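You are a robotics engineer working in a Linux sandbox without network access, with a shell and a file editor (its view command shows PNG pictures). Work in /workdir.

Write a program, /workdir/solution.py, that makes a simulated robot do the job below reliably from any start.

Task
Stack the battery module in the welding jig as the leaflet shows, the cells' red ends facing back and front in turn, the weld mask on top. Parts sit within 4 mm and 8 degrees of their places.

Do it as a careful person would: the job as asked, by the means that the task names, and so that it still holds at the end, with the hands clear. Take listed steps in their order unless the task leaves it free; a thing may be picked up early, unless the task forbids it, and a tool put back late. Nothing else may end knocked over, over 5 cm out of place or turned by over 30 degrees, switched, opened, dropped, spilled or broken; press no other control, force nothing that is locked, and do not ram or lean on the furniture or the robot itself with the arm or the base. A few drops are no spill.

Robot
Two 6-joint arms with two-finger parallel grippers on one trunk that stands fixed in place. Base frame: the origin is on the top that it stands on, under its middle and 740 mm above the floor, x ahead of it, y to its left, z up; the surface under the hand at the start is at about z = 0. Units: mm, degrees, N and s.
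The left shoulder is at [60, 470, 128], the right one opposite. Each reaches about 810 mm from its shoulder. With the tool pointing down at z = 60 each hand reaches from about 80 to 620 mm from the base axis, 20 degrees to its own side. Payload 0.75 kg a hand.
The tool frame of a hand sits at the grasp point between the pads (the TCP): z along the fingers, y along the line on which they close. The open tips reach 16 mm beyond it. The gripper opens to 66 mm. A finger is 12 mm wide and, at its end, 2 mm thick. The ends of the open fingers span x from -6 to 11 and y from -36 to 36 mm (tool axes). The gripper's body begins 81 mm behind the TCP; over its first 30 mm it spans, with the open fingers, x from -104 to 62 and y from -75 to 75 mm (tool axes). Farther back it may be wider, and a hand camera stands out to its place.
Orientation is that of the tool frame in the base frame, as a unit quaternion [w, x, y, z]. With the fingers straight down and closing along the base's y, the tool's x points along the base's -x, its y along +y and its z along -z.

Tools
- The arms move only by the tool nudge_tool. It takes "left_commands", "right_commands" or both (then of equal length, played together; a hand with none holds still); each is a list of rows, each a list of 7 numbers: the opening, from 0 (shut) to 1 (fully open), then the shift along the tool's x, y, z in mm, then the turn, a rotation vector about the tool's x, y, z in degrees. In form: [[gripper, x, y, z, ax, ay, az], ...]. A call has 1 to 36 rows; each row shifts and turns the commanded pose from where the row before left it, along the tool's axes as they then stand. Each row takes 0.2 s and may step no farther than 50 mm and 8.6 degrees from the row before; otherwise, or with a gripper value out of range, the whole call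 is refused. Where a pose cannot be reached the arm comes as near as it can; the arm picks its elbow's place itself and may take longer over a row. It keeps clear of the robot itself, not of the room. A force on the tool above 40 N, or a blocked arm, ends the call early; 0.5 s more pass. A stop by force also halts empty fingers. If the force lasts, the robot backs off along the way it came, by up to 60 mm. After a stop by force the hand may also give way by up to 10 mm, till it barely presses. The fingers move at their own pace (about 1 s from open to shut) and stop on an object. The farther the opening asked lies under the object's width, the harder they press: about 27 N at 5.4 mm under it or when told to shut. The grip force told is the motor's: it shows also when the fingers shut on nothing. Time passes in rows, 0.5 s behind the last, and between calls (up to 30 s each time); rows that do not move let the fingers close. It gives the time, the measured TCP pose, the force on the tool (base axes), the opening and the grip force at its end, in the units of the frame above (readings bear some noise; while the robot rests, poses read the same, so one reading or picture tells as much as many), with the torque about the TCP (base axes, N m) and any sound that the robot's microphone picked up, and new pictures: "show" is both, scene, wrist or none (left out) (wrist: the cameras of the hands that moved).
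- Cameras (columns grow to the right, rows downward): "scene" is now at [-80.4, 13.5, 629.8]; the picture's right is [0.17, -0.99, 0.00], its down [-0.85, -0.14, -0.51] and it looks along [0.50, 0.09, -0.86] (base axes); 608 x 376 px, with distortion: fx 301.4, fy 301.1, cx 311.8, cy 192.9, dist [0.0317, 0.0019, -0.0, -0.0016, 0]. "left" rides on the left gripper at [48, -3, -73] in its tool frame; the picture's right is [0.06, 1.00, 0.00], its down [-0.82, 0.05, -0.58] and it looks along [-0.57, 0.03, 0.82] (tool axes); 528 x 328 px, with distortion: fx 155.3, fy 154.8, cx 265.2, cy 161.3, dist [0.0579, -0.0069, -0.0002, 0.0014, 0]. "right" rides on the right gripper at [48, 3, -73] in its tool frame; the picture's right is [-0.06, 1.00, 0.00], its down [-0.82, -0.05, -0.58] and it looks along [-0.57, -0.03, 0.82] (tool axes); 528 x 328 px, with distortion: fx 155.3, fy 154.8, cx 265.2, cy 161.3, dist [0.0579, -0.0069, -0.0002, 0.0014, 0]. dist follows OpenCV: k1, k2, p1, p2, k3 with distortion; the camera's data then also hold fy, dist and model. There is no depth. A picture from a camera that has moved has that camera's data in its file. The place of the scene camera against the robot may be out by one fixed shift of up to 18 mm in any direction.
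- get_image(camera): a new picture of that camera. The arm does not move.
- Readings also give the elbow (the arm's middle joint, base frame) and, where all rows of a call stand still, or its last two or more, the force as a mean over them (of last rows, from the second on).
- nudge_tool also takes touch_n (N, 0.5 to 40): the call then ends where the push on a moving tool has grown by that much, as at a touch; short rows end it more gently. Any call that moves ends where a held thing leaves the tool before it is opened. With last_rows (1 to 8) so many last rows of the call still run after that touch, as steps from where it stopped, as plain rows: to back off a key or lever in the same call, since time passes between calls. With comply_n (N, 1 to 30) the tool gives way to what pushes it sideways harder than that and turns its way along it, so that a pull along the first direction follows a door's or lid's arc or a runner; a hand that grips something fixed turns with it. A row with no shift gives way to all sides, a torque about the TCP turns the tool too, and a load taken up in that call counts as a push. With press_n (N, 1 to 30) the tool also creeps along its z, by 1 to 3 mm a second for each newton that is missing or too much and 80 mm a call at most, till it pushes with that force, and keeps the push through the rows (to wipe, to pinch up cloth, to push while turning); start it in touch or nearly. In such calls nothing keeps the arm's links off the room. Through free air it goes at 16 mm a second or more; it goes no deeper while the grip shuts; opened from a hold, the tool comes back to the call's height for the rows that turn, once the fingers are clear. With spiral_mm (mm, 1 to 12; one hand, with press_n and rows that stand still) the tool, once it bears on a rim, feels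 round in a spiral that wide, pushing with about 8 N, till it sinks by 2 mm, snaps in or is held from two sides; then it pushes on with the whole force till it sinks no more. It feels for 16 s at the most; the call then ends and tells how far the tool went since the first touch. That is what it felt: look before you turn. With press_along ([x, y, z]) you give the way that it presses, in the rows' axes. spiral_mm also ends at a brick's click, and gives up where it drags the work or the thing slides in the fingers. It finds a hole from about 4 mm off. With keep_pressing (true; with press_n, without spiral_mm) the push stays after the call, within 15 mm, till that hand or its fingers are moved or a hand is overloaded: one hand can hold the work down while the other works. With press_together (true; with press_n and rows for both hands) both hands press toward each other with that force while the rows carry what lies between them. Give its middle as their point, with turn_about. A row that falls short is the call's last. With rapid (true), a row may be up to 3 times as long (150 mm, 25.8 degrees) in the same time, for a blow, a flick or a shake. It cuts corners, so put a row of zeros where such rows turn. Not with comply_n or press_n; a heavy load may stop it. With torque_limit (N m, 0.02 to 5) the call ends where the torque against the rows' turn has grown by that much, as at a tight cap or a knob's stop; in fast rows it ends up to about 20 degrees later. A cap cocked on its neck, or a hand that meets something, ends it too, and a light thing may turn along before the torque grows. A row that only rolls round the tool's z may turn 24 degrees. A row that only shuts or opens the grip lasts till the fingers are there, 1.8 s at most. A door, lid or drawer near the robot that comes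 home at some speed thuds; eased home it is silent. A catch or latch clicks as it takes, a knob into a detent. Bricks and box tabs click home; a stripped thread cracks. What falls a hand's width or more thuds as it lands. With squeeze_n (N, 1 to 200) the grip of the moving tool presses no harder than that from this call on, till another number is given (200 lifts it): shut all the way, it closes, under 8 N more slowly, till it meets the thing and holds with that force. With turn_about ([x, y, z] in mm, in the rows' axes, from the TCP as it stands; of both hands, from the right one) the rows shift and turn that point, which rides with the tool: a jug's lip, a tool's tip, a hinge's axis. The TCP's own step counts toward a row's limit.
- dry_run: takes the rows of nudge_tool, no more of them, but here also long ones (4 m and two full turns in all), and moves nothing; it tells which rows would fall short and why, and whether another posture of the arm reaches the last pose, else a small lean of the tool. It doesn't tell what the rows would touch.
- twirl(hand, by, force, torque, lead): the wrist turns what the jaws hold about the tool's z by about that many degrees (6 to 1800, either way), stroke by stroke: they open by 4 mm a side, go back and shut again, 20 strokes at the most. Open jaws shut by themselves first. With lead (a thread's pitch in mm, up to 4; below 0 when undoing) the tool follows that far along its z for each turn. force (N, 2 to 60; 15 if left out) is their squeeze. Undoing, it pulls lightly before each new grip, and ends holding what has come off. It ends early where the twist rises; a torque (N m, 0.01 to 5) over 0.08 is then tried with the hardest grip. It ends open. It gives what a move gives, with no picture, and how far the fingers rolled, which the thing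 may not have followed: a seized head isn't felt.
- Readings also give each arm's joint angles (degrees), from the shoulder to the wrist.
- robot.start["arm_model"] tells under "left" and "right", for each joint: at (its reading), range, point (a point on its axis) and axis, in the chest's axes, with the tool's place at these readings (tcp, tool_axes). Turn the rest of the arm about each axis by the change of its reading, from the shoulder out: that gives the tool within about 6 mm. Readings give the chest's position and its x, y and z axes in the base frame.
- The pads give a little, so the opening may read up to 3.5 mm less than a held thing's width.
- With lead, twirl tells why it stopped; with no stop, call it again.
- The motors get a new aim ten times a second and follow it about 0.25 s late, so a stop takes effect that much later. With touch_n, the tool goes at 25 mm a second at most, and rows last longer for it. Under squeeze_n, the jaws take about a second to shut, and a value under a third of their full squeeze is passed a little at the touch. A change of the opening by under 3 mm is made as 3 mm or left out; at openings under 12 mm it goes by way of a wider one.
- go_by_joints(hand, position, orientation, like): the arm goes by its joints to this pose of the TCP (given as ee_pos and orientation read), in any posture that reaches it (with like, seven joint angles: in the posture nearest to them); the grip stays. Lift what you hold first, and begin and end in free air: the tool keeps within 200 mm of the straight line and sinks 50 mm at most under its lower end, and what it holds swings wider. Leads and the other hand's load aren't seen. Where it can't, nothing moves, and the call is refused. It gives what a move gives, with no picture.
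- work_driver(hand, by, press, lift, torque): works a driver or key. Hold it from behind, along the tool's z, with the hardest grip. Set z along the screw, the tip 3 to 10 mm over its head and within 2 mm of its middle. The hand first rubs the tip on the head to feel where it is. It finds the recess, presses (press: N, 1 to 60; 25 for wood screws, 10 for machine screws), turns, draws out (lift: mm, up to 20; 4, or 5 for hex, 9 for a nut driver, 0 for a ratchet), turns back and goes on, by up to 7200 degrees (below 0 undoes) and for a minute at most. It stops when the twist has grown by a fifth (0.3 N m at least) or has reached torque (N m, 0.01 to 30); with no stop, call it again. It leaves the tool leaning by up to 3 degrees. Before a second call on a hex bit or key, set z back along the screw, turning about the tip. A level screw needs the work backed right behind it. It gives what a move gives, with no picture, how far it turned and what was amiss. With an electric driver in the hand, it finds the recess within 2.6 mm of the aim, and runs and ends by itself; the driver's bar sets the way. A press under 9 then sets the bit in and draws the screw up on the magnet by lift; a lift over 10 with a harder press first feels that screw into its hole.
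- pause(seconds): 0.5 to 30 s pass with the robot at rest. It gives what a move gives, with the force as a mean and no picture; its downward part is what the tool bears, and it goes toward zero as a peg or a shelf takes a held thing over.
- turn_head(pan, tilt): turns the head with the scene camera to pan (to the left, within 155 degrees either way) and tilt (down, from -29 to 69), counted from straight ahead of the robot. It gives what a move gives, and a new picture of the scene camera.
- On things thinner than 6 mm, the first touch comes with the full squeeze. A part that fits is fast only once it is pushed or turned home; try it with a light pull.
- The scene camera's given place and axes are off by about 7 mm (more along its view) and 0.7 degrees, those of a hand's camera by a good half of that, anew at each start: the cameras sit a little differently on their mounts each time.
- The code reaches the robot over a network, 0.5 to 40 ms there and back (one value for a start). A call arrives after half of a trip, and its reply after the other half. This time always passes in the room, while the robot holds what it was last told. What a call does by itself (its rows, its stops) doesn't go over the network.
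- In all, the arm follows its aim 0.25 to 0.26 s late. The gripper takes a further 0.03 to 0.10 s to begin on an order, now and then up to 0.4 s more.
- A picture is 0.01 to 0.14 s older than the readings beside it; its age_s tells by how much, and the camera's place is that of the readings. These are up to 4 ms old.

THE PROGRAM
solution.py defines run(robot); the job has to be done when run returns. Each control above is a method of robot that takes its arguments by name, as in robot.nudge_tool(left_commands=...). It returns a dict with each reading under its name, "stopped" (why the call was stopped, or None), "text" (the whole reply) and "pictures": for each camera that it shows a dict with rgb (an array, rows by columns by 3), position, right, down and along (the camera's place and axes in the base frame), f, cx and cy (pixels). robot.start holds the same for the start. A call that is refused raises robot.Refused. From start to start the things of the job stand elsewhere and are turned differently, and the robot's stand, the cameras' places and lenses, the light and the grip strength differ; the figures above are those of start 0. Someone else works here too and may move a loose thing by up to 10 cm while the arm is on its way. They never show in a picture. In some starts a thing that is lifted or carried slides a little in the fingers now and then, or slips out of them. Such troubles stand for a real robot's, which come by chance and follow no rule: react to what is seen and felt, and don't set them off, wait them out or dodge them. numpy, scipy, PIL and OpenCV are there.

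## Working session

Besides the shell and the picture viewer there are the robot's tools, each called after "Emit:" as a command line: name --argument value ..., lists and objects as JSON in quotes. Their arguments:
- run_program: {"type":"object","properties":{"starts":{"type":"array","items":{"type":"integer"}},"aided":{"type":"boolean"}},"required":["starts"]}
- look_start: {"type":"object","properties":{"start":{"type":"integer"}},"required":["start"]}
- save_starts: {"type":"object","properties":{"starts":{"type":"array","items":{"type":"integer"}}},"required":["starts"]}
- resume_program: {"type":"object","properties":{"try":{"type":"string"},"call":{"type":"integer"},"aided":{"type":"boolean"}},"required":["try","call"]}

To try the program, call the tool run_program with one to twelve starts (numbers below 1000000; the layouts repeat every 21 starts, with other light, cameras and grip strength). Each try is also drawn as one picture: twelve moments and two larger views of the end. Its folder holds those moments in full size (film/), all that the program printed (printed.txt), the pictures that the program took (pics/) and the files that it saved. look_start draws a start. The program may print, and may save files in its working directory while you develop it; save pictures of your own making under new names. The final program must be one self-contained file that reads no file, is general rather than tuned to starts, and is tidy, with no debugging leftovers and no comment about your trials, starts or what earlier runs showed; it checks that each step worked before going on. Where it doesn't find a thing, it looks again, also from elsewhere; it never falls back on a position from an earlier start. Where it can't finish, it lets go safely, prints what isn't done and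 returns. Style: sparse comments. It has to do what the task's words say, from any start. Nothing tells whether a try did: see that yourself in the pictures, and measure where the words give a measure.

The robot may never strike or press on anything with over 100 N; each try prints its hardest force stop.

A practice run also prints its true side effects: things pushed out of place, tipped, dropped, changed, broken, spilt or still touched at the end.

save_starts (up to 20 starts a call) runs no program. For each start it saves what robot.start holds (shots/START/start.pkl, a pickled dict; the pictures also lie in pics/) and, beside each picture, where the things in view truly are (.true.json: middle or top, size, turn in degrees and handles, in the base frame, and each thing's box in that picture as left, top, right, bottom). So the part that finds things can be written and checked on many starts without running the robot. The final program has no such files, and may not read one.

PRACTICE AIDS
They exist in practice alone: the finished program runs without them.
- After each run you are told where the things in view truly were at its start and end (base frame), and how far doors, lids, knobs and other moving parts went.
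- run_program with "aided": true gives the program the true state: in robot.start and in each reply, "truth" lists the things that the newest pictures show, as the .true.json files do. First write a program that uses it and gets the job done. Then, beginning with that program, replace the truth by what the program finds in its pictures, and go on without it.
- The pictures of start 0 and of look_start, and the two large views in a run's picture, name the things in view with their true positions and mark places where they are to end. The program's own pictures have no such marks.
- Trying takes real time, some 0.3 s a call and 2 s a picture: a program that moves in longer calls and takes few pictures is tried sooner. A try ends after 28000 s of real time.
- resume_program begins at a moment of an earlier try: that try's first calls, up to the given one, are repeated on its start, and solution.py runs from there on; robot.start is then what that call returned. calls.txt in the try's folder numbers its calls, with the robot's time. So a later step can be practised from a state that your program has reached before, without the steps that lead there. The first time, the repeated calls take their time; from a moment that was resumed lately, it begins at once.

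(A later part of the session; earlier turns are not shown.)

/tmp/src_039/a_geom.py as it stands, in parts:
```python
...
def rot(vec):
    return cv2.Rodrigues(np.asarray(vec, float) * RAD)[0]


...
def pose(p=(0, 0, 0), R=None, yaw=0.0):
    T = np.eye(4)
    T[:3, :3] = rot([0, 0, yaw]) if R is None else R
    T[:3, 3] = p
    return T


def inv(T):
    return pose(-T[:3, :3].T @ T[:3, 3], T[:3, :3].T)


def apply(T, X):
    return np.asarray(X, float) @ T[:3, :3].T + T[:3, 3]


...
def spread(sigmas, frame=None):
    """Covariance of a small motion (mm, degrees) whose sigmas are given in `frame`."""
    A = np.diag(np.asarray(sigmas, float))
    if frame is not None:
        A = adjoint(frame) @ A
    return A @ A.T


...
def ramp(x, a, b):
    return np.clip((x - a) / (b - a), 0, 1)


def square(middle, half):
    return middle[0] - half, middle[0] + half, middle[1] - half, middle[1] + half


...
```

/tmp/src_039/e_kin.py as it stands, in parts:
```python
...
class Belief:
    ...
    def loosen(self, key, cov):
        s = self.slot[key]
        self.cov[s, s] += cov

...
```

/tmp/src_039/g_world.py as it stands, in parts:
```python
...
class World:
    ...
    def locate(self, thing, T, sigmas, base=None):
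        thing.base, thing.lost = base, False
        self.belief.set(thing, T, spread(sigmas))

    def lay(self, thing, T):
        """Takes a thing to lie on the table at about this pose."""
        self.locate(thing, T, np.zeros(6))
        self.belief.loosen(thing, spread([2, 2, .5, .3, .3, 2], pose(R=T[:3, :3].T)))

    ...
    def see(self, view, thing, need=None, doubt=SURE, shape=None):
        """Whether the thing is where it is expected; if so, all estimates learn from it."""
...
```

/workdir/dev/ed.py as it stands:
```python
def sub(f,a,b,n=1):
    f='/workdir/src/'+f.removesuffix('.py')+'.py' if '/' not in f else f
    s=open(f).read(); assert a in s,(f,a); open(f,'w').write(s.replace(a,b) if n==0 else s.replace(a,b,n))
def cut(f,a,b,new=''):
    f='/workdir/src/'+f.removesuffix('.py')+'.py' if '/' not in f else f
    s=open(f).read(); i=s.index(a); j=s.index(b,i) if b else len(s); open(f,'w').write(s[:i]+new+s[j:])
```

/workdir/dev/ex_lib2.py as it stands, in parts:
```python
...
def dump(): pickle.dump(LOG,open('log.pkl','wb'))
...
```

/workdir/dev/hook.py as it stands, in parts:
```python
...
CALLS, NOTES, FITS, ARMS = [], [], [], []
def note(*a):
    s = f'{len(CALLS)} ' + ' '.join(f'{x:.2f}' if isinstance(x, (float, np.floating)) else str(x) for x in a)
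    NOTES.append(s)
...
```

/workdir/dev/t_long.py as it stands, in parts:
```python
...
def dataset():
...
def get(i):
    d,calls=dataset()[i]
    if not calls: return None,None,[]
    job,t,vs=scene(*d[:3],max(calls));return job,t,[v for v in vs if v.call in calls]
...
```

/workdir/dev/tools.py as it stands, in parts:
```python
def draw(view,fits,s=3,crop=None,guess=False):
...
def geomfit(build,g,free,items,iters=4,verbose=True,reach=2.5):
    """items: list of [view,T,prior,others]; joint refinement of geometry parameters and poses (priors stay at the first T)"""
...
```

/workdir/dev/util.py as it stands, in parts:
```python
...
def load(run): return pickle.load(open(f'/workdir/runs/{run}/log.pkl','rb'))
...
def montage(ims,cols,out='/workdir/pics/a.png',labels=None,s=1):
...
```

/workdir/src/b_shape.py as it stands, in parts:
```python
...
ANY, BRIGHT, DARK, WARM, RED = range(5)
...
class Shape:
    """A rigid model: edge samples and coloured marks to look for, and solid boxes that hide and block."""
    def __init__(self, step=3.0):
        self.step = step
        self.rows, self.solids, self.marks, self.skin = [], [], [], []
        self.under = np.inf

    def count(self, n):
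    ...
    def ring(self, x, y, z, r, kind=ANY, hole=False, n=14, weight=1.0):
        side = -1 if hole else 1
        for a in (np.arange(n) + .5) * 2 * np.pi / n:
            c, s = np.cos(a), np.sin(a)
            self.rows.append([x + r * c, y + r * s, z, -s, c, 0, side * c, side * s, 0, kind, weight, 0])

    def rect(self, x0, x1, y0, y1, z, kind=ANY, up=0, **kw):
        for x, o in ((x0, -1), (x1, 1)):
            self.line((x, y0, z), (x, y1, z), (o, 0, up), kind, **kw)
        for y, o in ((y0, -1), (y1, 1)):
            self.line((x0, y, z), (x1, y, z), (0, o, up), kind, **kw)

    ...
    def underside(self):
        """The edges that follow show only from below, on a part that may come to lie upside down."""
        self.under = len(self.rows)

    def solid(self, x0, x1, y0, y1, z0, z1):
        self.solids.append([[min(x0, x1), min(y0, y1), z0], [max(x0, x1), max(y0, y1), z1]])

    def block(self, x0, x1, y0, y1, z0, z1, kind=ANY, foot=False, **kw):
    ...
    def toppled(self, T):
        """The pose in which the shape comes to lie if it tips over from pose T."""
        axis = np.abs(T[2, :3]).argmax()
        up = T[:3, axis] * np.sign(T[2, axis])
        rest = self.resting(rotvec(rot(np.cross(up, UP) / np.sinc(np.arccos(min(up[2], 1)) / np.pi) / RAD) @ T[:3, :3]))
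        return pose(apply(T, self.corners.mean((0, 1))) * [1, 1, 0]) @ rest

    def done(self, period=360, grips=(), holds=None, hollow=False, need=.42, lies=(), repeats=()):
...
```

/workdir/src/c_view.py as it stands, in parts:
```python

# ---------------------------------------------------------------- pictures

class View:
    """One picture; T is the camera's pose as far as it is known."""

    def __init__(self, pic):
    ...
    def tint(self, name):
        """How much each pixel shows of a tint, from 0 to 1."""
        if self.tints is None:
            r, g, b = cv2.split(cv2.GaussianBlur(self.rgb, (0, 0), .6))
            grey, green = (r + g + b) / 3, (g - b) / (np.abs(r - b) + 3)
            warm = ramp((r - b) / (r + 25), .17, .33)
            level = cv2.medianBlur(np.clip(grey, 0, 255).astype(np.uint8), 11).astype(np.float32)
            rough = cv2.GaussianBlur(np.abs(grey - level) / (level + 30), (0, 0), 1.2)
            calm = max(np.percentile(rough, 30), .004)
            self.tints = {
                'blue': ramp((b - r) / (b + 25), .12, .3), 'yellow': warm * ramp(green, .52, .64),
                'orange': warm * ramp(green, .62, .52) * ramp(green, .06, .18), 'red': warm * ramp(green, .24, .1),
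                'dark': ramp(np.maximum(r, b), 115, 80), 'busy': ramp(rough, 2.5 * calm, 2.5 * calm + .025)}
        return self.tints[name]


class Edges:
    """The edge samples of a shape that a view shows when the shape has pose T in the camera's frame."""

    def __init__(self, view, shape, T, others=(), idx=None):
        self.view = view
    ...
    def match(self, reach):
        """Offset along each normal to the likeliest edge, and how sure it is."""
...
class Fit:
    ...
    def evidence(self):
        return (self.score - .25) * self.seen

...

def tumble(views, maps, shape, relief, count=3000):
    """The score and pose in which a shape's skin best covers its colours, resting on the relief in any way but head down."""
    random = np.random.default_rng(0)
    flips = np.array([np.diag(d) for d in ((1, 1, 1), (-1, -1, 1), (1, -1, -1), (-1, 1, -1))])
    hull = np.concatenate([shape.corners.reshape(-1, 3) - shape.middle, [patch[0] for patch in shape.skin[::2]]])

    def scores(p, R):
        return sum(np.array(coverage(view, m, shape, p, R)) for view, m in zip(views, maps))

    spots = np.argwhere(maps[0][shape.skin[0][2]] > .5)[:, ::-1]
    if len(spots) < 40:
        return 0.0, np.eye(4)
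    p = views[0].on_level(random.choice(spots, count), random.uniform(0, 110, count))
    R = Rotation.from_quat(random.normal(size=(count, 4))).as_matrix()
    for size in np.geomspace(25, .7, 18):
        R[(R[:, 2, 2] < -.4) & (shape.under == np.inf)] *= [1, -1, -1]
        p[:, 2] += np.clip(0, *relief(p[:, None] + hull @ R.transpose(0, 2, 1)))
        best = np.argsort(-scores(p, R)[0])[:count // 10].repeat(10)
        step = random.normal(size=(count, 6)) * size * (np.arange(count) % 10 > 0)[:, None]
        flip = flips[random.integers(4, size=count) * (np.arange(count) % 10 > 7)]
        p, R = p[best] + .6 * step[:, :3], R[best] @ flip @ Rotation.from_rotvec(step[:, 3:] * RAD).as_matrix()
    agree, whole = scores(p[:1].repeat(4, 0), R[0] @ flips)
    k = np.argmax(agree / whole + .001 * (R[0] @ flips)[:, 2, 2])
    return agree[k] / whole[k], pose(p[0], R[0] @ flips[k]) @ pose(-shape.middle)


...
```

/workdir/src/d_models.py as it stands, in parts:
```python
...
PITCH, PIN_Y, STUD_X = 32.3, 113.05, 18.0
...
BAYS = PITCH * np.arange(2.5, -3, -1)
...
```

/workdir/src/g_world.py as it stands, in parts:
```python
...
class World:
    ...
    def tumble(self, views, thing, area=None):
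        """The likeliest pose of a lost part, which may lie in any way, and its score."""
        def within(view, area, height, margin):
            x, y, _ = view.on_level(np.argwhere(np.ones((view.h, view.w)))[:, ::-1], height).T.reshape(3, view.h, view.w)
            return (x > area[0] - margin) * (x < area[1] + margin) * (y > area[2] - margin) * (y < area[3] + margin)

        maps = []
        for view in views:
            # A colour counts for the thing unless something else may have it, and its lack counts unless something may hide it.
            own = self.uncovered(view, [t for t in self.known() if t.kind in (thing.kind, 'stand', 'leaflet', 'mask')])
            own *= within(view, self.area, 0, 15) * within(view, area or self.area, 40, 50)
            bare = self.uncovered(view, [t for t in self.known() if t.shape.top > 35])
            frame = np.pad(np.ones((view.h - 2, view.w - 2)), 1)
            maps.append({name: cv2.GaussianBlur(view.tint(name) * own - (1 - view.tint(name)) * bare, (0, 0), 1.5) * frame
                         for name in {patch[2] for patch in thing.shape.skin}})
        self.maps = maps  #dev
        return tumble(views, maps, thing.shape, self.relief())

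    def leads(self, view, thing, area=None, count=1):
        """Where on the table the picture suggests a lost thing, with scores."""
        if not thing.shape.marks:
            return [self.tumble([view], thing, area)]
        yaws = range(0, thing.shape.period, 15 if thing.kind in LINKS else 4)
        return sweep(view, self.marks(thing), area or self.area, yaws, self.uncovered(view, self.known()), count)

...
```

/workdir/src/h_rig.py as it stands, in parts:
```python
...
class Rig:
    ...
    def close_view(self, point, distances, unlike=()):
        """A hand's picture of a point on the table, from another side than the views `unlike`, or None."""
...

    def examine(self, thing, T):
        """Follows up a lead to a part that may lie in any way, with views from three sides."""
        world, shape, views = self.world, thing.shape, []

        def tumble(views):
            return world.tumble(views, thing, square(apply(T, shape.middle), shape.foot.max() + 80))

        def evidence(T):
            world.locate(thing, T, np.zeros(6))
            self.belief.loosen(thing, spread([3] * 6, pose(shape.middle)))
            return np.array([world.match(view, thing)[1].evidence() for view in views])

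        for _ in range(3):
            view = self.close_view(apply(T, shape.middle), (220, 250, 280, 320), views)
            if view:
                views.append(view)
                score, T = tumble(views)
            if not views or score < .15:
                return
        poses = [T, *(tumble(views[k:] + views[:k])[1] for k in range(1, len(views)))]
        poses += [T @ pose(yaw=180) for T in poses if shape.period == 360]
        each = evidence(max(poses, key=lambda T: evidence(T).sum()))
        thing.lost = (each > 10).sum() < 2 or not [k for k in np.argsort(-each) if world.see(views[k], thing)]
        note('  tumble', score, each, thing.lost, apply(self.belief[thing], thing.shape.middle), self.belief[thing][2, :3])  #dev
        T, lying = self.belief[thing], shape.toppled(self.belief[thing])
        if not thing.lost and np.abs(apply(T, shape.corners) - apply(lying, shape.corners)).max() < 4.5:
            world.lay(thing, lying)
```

View /workdir/pics/a.png

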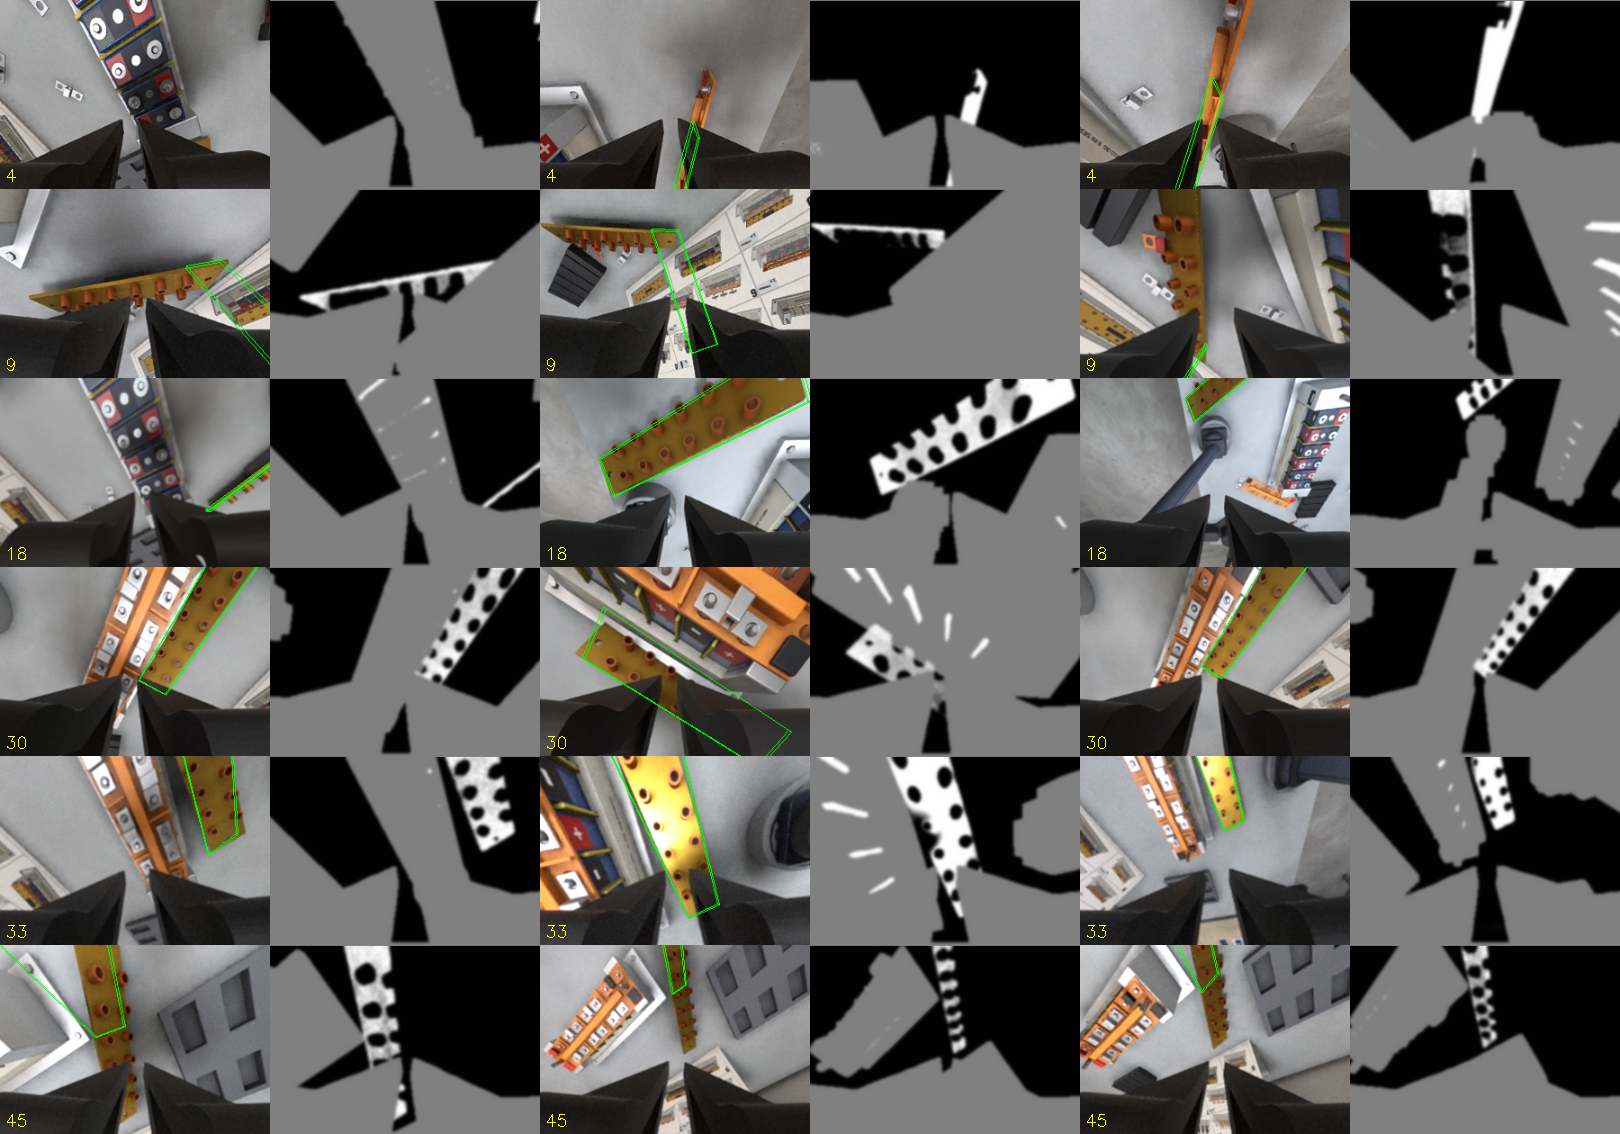

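```bash
cd /workdir/dev; cat > /tmp/e.py <<'EOF'
from ed import *
sub('b_shape', "self.under = np.inf\n", "self.under, self.overturns = np.inf, False\n")
sub('b_shape', "self.under = len(self.rows)\n", "self.under, self.overturns = len(self.rows), True\n")
sub('c_view', "R[(R[:, 2, 2] < -.4) & (shape.under == np.inf)] *= [1, -1, -1]", "R[(R[:, 2, 2] < -.4) & (not shape.overturns)] *= [1, -1, -1]")
sub('c_view', '''def tumble(views, maps, shape, relief, count=3000):
    """The score and pose in which a shape's skin best covers its colours, resting on the relief in any way but head down."""
    random = np.random.default_rng(0)
    flips = np.array([np.diag(d) for d in ((1, 1, 1), (-1, -1, 1), (1, -1, -1), (-1, 1, -1))])
''', '''def tumble(views, maps, shape, relief, count=3000):
    """The score and pose in which a shape's skin best covers its colours, resting on the relief in any way that it can."""
    random = np.random.default_rng(0)
''')
sub('c_view', 'flip = flips[', 'flip = FLIPS[')
sub('c_view', 'R[0] @ flips', 'R[0] @ FLIPS', 0)
sub('c_view', '''# ---------------------------------------------------------------- pictures
''', '''# ---------------------------------------------------------------- pictures

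FLIPS = np.array([np.diag(d) for d in ((1, 1, 1), (-1, -1, 1), (1, -1, -1), (-1, 1, -1))])

''')
sub('g_world', """            maps.append({name: cv2.GaussianBlur(view.tint(name) * own - (1 - view.tint(name)) * bare, (0, 0), 1.5) * frame
                         for name in {patch[2] for patch in thing.shape.skin}})
""", """            holes = cv2.getStructuringElement(cv2.MORPH_ELLIPSE, (13, 13) if thing.shape.overturns else (1, 1))
            tints = {patch[2]: cv2.morphologyEx(view.tint(patch[2]), cv2.MORPH_CLOSE, holes) for patch in thing.shape.skin[::4]}
            maps.append({name: cv2.GaussianBlur(tint * own - (1 - tint) * bare, (0, 0), 1.5) * frame for name, tint in tints.items()})
""")
sub('g_world', "tints = {patch[2]: cv2.morphologyEx(view.tint(patch[2]), cv2.MORPH_CLOSE, holes) for patch in thing.shape.skin[::4]}",
 "tints = {name: cv2.morphologyEx(view.tint(name), cv2.MORPH_CLOSE, holes) for name in {patch[2] for patch in thing.shape.skin}}")
cut('h_rig', '    def examine(self, thing, T):', None, '''    def examine(self, thing, T):
        """Follows up a lead to a part that may lie in any way, with views from three sides."""
        shape, views = thing.shape, []
        for _ in range(3):
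            view = self.close_view(apply(T, shape.middle), (220, 250, 280, 320), views)
            if view:
                views.append(view)
                area = square(apply(T, shape.middle), shape.foot.max() + 80)
                score, T = self.world.tumble(views, thing, area)
            if not views or score < .15:
                return
        self.world.pin_down(views, thing, [T, *(self.world.tumble(views[k:] + views[:k], thing, area)[1] for k in range(1, len(views)))])
''')
sub('g_world', '''    def leads(self, view''', '''    def pin_down(self, views, thing, poses):
        """Takes a lost part as found if its edges show in two of the views near one of these rough poses."""
        shape, middle = thing.shape, pose(thing.shape.middle)

        def fits(T, sigmas=(3,) * 6, views=views):
            self.locate(thing, T, np.zeros(6))
            self.belief.loosen(thing, spread(sigmas, middle))
            return [self.match(view, thing)[1] for view in views]

        def best(poses):
            return max(poses, key=lambda T: sum(fit.evidence() for fit in fits(T)))

        poses = [T @ middle @ pose(R=flip) @ inv(middle) for T in poses for flip in FLIPS[::360 // shape.period][:2 + 2 * shape.overturns]]
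        if shape.overturns:
            poses = [fit.view.T @ fit.T for T in poses for fit in fits(T, (4, 4, 6, 2, 7, 2)) if fit.evidence() > 10] or poses
        each = np.array([fit.evidence() for fit in fits(best(poses))])
        thing.lost = (each > 10).sum() < 2 or not [k for k in np.argsort(-each) if self.see(views[k], thing)]
        note('  tumble', len(poses), each, thing.lost, apply(self.belief[thing], thing.shape.middle), self.belief[thing][2, :3])  #dev
        T, lying = self.belief[thing], shape.toppled(self.belief[thing])
        if not thing.lost and np.abs(apply(T, shape.corners) - apply(lying, shape.corners)).max() < 4.5:
            self.lay(thing, lying)

    def leads(self, view''')
EOF
PYTHONPATH=. python /tmp/e.py
cat > t_pin.py <<'EOF'
from t_long import *
ims=[];lab=[]
for i in map(int,sys.argv[2:]) if sys.argv[2:] else range(int(sys.argv[1]),len(dataset()),2):
    job,t,vs=get(i);w=job.world;t0=time.time();s1,T1=w.tumble(vs[:1],t);area=square(apply(T1,t.shape.middle),205) if s1>.15 else None
    R=[w.tumble(vs[k:]+vs[:k],t,area) for k in range(len(vs))];w.pin_down(vs,t,[T for s,T in R])
    print(i,t.kind,f'{s1:.2f} {R[0][0]:.2f}',NOTES[-1][2:],f'{time.time()-t0:.0f}s',flush=True)
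    pickle.dump((t.lost,w.belief[t]),open(f'/tmp/pin_{i}.pkl','wb'))
EOF
(OMP_NUM_THREADS=1 python t_pin.py 0 > /tmp/p0.txt 2>&1 &  OMP_NUM_THREADS=1 python t_pin.py 1 > /tmp/p1.txt 2>&1; wait); sort -n /tmp/p0.txt /tmp/p1.txt
```

```text
0 carrier 0.65 0.64   tumble 36 [136.07 118.29  78.85] False [ 129.74 -216.17    0.46] [0. 0. 1.] 22s
1 carrier 0.83 0.72   tumble 36 [151.16  79.74  82.33] False [ 197.93 -240.49   13.66] [-0.25  0.01 -0.97] 24s
2 mask 0.67 0.70   tumble 18 [103.74  64.94  82.72] False [302.17 289.18  40.9 ] [0.01 0.   1.  ] 17s
3 mask 0.44 0.41   tumble 18 [ 47.63  69.76 123.26] False [387.32 145.3   26.47] [ 0.01 -0.   -1.  ] 16s
4 carrier 0.11 0.03   tumble 6 [ 1.29  8.13 30.62] True [ 36.18 -65.16  35.78] [ 0.97 -0.05 -0.25] 14s
5 mask 0.54 0.70   tumble 18 [105.81 123.12 121.58] False [334.03 112.61  32.37] [ 0.02 -0.16  0.99] 18s
6 mask 0.60 0.71   tumble 18 [114.8   98.09  68.06] False [327.99 117.07  33.21] [0.01 0.15 0.99] 17s
7 mask 0.67 0.75   tumble 18 [113.89  97.95 114.18] False [412.6  116.89  32.27] [ 0.01 -0.16  0.99] 18s
8 carrier 0.68 0.70   tumble 36 [113.75 117.86 130.14] False [146.93  62.05  12.63] [ 0.08  0.   -1.  ] 28s
9 mask 0.30 0.13   tumble 6 [ -0.    -0.   -13.75] True [229.7   13.31 137.23] [0.61 0.4  0.68] 13s
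10 carrier 0.84 0.80   tumble 36 [142.75  67.72  79.66] False [ 263.22 -109.69    1.78] [0. 0. 1.] 25s
11 carrier 0.84 0.89   tumble 36 [155.55 117.99  93.84] False [ 190.22 -192.3     2.14] [-0.01  0.01  1.  ] 26s
12 mask 0.48 0.49   tumble 8 [42.68 56.55] False [258.75 126.58 158.95] [-0.03  0.03  1.  ] 8s
13 carrier 0.65 0.58   tumble 36 [162.81 157.62  83.37] False [ 333.65 -443.78    3.92] [ 0. -0.  1.] 23s
14 carrier 0.67 0.70   tumble 36 [160.33 115.51 117.39] False [ 334.4  -442.26    3.69] [-0. -0.  1.] 24s
15 carrier 0.75 0.66   tumble 36 [ 90.24 116.76 160.22] False [ 336.63 -423.43   20.27] [ 0.52 -0.01  0.86] 25s
16 mask 0.41 0.46   tumble 10 [ 32.38  20.14 126.43] False [159.09  44.29 155.28] [-0.22  0.41  0.89] 16s
17 carrier 0.77 0.70   tumble 36 [165.54 111.1   43.99] False [ 207.97 -227.9     0.82] [ 0.02 -0.01  1.  ] 22s
18 mask 0.07 0.36   tumble 12 [23.4  45.32 14.35] False [ 46.81 127.3   22.17] [ 0.72 -0.   -0.69] 16s
19 carrier 0.84 0.88   tumble 36 [191.85 122.67 104.05] False [ 263.08 -462.79   -1.75] [-0.01 -0.    1.  ] 25s
20 carrier 0.85 0.88   tumble 36 [173.33 187.15  80.05] False [ 338.05 -348.19   26.22] [-0.12  0.18  0.98] 26s
21 mask 0.73 0.86   tumble 18 [131.88 157.73 100.29] False [102.3  172.6   17.05] [0.   0.01 1.  ] 17s
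22 mask 0.70 0.65   tumble 15 [118.35  86.14  98.46] False [114.64 163.46  17.16] [ 0.01 -0.    1.  ] 16s
23 mask 0.68 0.61   tumble 18 [104.94  84.96  52.68] False [130.12 103.35  16.95] [-0.01 -0.01  1.  ] 16s
24 carrier 0.62 0.61   tumble 34 [ 52.29 102.69  52.45] False [163.61 -40.62  88.66] [0.01 0.56 0.83] 29s
25 mask 0.93 0.75   tumble 18 [139.24  70.88  62.31] False [158.42 260.48  17.84] [-0.01 -0.01  1.  ] 17s
26 mask 0.67 0.52   tumble 9 [41.96  7.37 73.54] False [246.96 -24.25 153.71] [-0.2   0.05  0.98] 15s
27 mask 0.69 0.65   tumble 12 [38.68 46.25 34.09] False [89.44 -3.92 55.32] [-0.48  0.31  0.82] 15s
28 carrier 0.77 0.85   tumble 36 [196.51  78.28 221.8 ] False [  99.55 -173.36    1.92] [0. 0. 1.] 22s
29 carrier 0.84 0.89   tumble 36 [211.56 128.49 148.83] False [  99.55 -175.91    1.97] [0. 0. 1.] 26s
30 mask 0.21 0.23   tumble 7 [80.65 35.63 76.08] False [323.32 120.26  23.76] [ 0.37  0.   -0.93] 14s
31 carrier 0.67 0.61   tumble 36 [ 51.7  100.88  81.87] False [405.4  -12.39  10.91] [-0.3  -0.    0.95] 25s
32 carrier 0.68 0.59   tumble 36 [111.43  71.46  42.27] False [384.52  52.76   3.35] [-0.03 -0.    1.  ] 21s
33 mask 0.26 0.37   tumble 14 [50.05 56.52 47.3 ] False [146.1  -30.54  25.76] [-0.01 -0.01 -1.  ] 15s
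34 carrier 0.66 0.74   tumble 36 [154.56 126.39 140.3 ] False [ 241.1  -317.8     0.84] [-0. -0.  1.] 25s
35 carrier 0.80 0.79   tumble 36 [197.04 131.45 111.59] False [ 222.02 -327.12    1.49] [0.01 0.01 1.  ] 24s
36 mask 0.52 0.62   tumble 18 [73.76 69.82 79.66] False [107.45 188.9   17.9 ] [-0.   -0.01  1.  ] 16s
37 mask 0.48 0.61   tumble 15 [75.16 63.31 83.12] False [109.5  188.79  17.81] [-0.    0.01  1.  ] 16s
38 mask 0.93 0.49   tumble 15 [108.35  24.57  72.  ] False [87.13 83.62 17.96] [-0.01 -0.    1.  ] 15s
39 carrier 0.74 0.49   tumble 19 [34.75 68.51 43.99] False [301.77 -41.77 105.99] [0.25 0.41 0.87] 19s
40 carrier 0.15 0.59   tumble 27 [ 18.02  71.11 158.92] False [284.59 -59.65 117.67] [-0.29 -0.32  0.9 ] 22s
41 mask 0.59 0.71   tumble 18 [109.91  92.89  93.08] False [ 82.25 213.64  19.03] [-0.02 -0.    1.  ] 17s
42 mask 0.52 0.62   tumble 18 [86.16 80.12 98.98] False [ 83.31 212.26  19.3 ] [0. 0. 1.] 16s
43 mask 0.41 0.60   tumble 18 [ 73.24 107.82  97.43] False [102.03 224.77  18.94] [-0.01 -0.    1.  ] 17s
44 mask 0.63 0.72   tumble 18 [86.94 52.66 79.16] False [325.39 288.29  16.99] [-0.01 -0.    1.  ] 18s
45 mask 0.18 0.18   tumble 1 [-3.86 -0.24 10.62] True [318.49 253.79  38.29] [-0.79  0.08 -0.61] 14s
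46 mask 0.62 0.70   tumble 18 [93.58 86.74 96.05] False [ 93.5  188.68  16.38] [0.01 0.   1.  ] 18s
```

```bash
cd /workdir/dev; cat > /tmp/e.py <<'EOF'
from ed import *
cut('g_world', "            holes = cv2.getStruct", "            maps.append", """            tints = {name: view.filled(name) if thing.shape.overturns else view.tint(name) for name in {patch[2] for patch in thing.shape.skin}}
""")
sub('c_view', '''        return self.tints[name]
''', '''        return self.tints[name]

    def filled(self, name):
        """The same, with the holes in it and the copper on it."""
        disc, tint = cv2.getStructuringElement(cv2.MORPH_ELLIPSE, (13, 13)), self.tint(name)
        return cv2.morphologyEx(np.maximum(tint, np.minimum(self.tint('warm'), cv2.dilate(tint, disc))), cv2.MORPH_CLOSE, disc)
''')
sub('c_view', "'blue': ramp((b - r) / (b + 25), .12, .3), 'yellow'", "'blue': ramp((b - r) / (b + 25), .12, .3), 'warm': warm, 'yellow'")
EOF
PYTHONPATH=. python /tmp/e.py
cat > t_pinv.py <<'EOF'
from t_long import *
ims=[];lab=[]
for i in map(int,sys.argv[1:]):
    job,t,vs=get(i);w=job.world;lost,T=pickle.load(open(f'/tmp/pin_{i}.pkl','rb'));w.locate(t,T,[1]*6)
    for v in vs:
        f=w.match(v,t)[1];ims.append(draw(v,[f],2,(114,0,300,210)));lab.append(f'{i} {f.score:.2f} {f.seen:.0f}')
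montage(ims,3,labels=lab)
EOF
(OMP_NUM_THREADS=1 python t_pin.py 0 4 9 18 3 12 16 26 > /tmp/p0.txt 2>&1 &  OMP_NUM_THREADS=1 python t_pin.py 1 45 30 33 27 38 39 > /tmp/p1.txt 2>&1; wait); sort -n /tmp/p0.txt /tmp/p1.txt; python t_pinv.py 9 18 45
```

```text
3 mask 0.60 0.57   tumble 18 [ 47.66  69.87 123.3 ] False [387.28 145.37  26.53] [ 0.01 -0.   -1.  ] 18s
4 carrier 0.07 0.03   tumble 7 [12.69  9.15 17.71] False [ 48.4  -71.27  35.35] [-1.    0.01 -0.05] 15s
9 mask 0.26 0.42   tumble 15 [25.13 17.88 13.81] True [425.91  -7.82  25.05] [ 0.54  0.   -0.84] 15s
12 mask 0.45 0.43   tumble 8 [33.  38.3] False [258.66  94.21 158.37] [-0.03  0.03  1.  ] 9s
16 mask 0.45 0.49   tumble 9 [ 32.42  19.94 126.43] False [159.09  44.29 155.27] [ 0.22 -0.41  0.89] 16s
18 mask 0.08 0.71   tumble 13 [23.26 44.63 14.41] False [ 46.78 127.31  22.21] [ 0.72 -0.   -0.69] 15s
26 mask 0.70 0.55   tumble 8 [41.97  7.39 73.52] False [246.95 -24.25 153.71] [ 0.2  -0.05  0.98] 15s
27 mask 0.66 0.66   tumble 13 [38.51 46.26 34.11] False [89.45 -3.9  55.36] [-0.48  0.31  0.82] 18s
30 mask 0.38 0.41   tumble 10 [83.33 35.   76.12] False [323.19 120.33  24.18] [-0.38 -0.   -0.93] 15s
33 mask 0.47 0.54   tumble 15 [50.32 56.6  47.22] False [146.1  -30.53  25.69] [ 0.01  0.01 -1.  ] 16s
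38 mask 0.95 0.49   tumble 15 [108.32  25.27  71.45] False [87.01 83.61 18.21] [0. 0. 1.] 17s
39 carrier 0.73 0.50   tumble 20 [34.51 68.57 43.98] False [301.77 -41.77 106.  ] [0.25 0.41 0.87] 22s
45 mask 0.56 0.57   tumble 7 [18.04  9.32 15.94] True [336.2  249.37  27.84] [ 0.59  0.03 -0.81] 15s
```

View /workdir/pics/a.png

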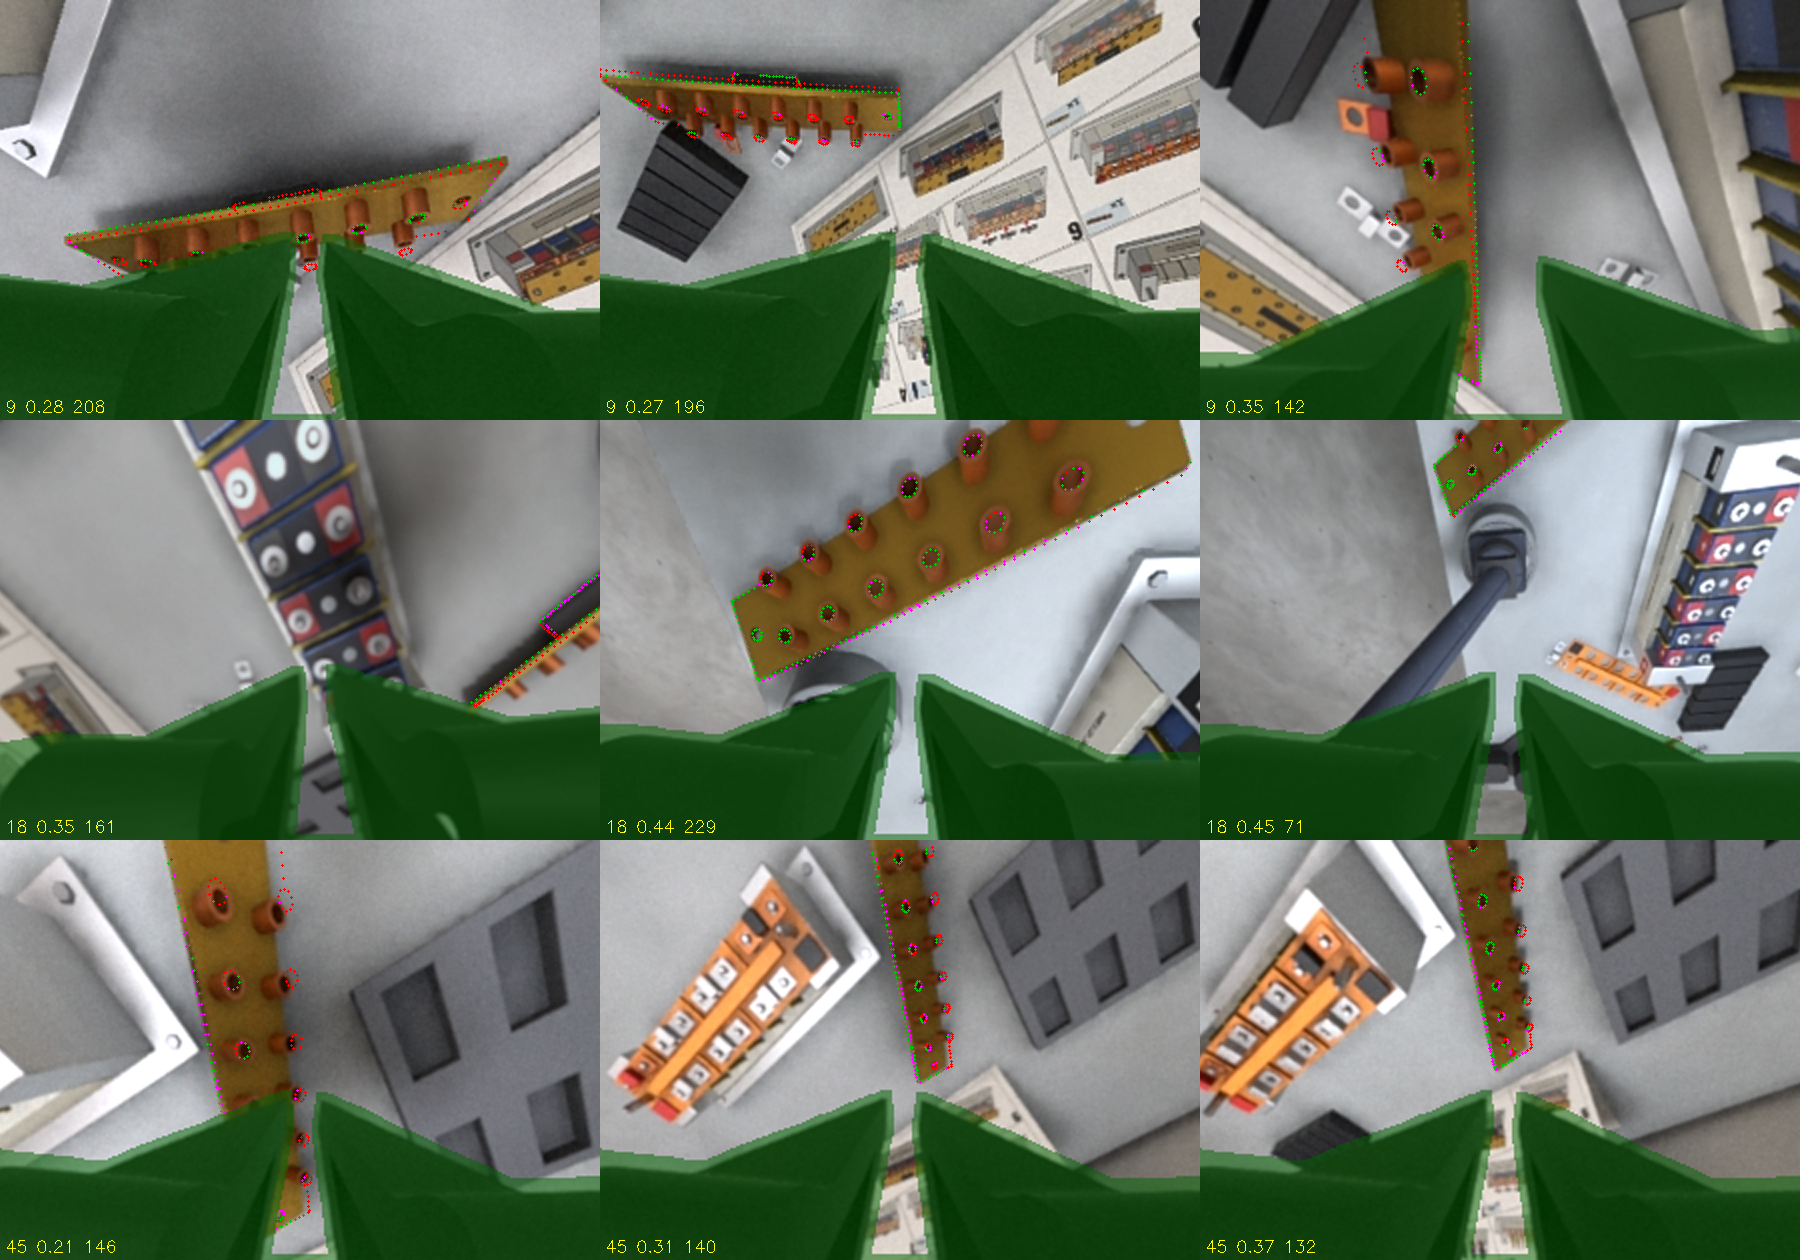

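```bash
cd /workdir/dev; cat > g_under.py <<'EOF'
from t_long import *
def build(g):
    s=Shape()
    s.solid(-29.2,29.2,-124.6,124.6,g['zu'],20.4)
    s.rect(-29.2,29.2,-124.6,124.6,20.4,WARM,step=5)
    s.block(-6.7,6.7,-29.5,29.5,20.4,43.5,DARK,bevel=2)
    for e in(-1,1):
        for y in BAYS: s.solid(e*STUD_X-4.5,e*STUD_X+4.5,y-4.5,y+4.5,g['zt'],16.4)
    s.underside()
    s.rect(-29.2,29.2,-124.6,124.6,g['zu'],WARM,step=5)
    for e in(-1,1):
        s.ring(0,e*PIN_Y,g['zu'],3.9,WARM,True,10)
        for y in BAYS:
            s.ring(e*g['x'],y,g['zt'],g['ri'],WARM,True,10)
            s.ring(e*g['x'],y,g['zt'],g['ro'],RED,False,12)
    return s.done()
items=[]
for i in (3,30,33,18,9,45):
    job,t,vs=get(i);w=job.world;lost,T=pickle.load(open(f'/tmp/pin_{i}.pkl','rb'))
    if i in(9,45):
        m=pose([-29.2*0,0,18.4]);T=T@m@pose(R=rot([0,-10 if 0 else 10,0]))@inv(m)
        if abs(T[2,0])<.6: T=T@m@pose(R=rot([0,-20,0]))@inv(m)
        print(T[2,:3])
    w.locate(t,T,[2,2,2,1,3,1])
    for v in vs:
        f=w.match(v,t)[1];items.append([v,f.T,spread([2,2,2,1.5,3,1.5]),f.others])
g,fits=geomfit(build,dict(zu=16.4,zt=0.,ri=4.05,ro=6.,x=18.),['zu','zt','ri','ro','x'],items)
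montage([draw(it[0],[f],2,(114,0,300,210)) for it,f in list(zip(items,fits))[-9:]],3)
for it,f in zip(items,fits): print((it[0].T@f.T)[2,:],end=' ')
EOF
python g_under.py
```

```text
[ 0.68  0.   -0.74]
[ 0.72  0.03 -0.7 ]
zu=17.62(0.19) zt=1.50(0.18) ri=3.84(0.04) ro=6.94(0.07) x=17.84(0.06)
  scores [0.49 0.62 0.53 0.45 0.44 0.44 0.42 0.42 0.46 0.35 0.36 0.39 0.31 0.27 0.28 0.33 0.24 0.28]
zu=19.56(0.13) zt=2.85(0.15) ri=3.71(0.04) ro=7.33(0.05) x=17.70(0.05)
  scores [0.65 0.72 0.67 0.53 0.56 0.51 0.51 0.56 0.55 0.3  0.5  0.5  0.32 0.29 0.31 0.45 0.31 0.34]
[ 0.03 -0.   -1.   45.76] [ 0.03 -0.01 -1.   46.44] [ 0.01 -0.01 -1.   47.33] [-0.37  0.02 -0.93 42.24] [-0.4  -0.02 -0.92 41.41] [-0.38 -0.01 -0.93 42.13] [-0.01 -0.   -1.   43.23] [ 0.02  0.01 -1.   47.09] [ 0.03  0.   -1.   45.62] [ 0.68  0.   -0.73 36.13] [ 0.71  0.   -0.71 35.43] [ 0.71 -0.01 -0.7  34.43] [ 0.64  0.   -0.77 43.22] [ 0.63 -0.01 -0.78 39.42] [ 0.64 -0.   -0.77 39.28] [ 0.7  -0.   -0.71 36.43] [ 0.7   0.03 -0.71 40.1 ] [ 0.72  0.02 -0.7  40.54] 
```

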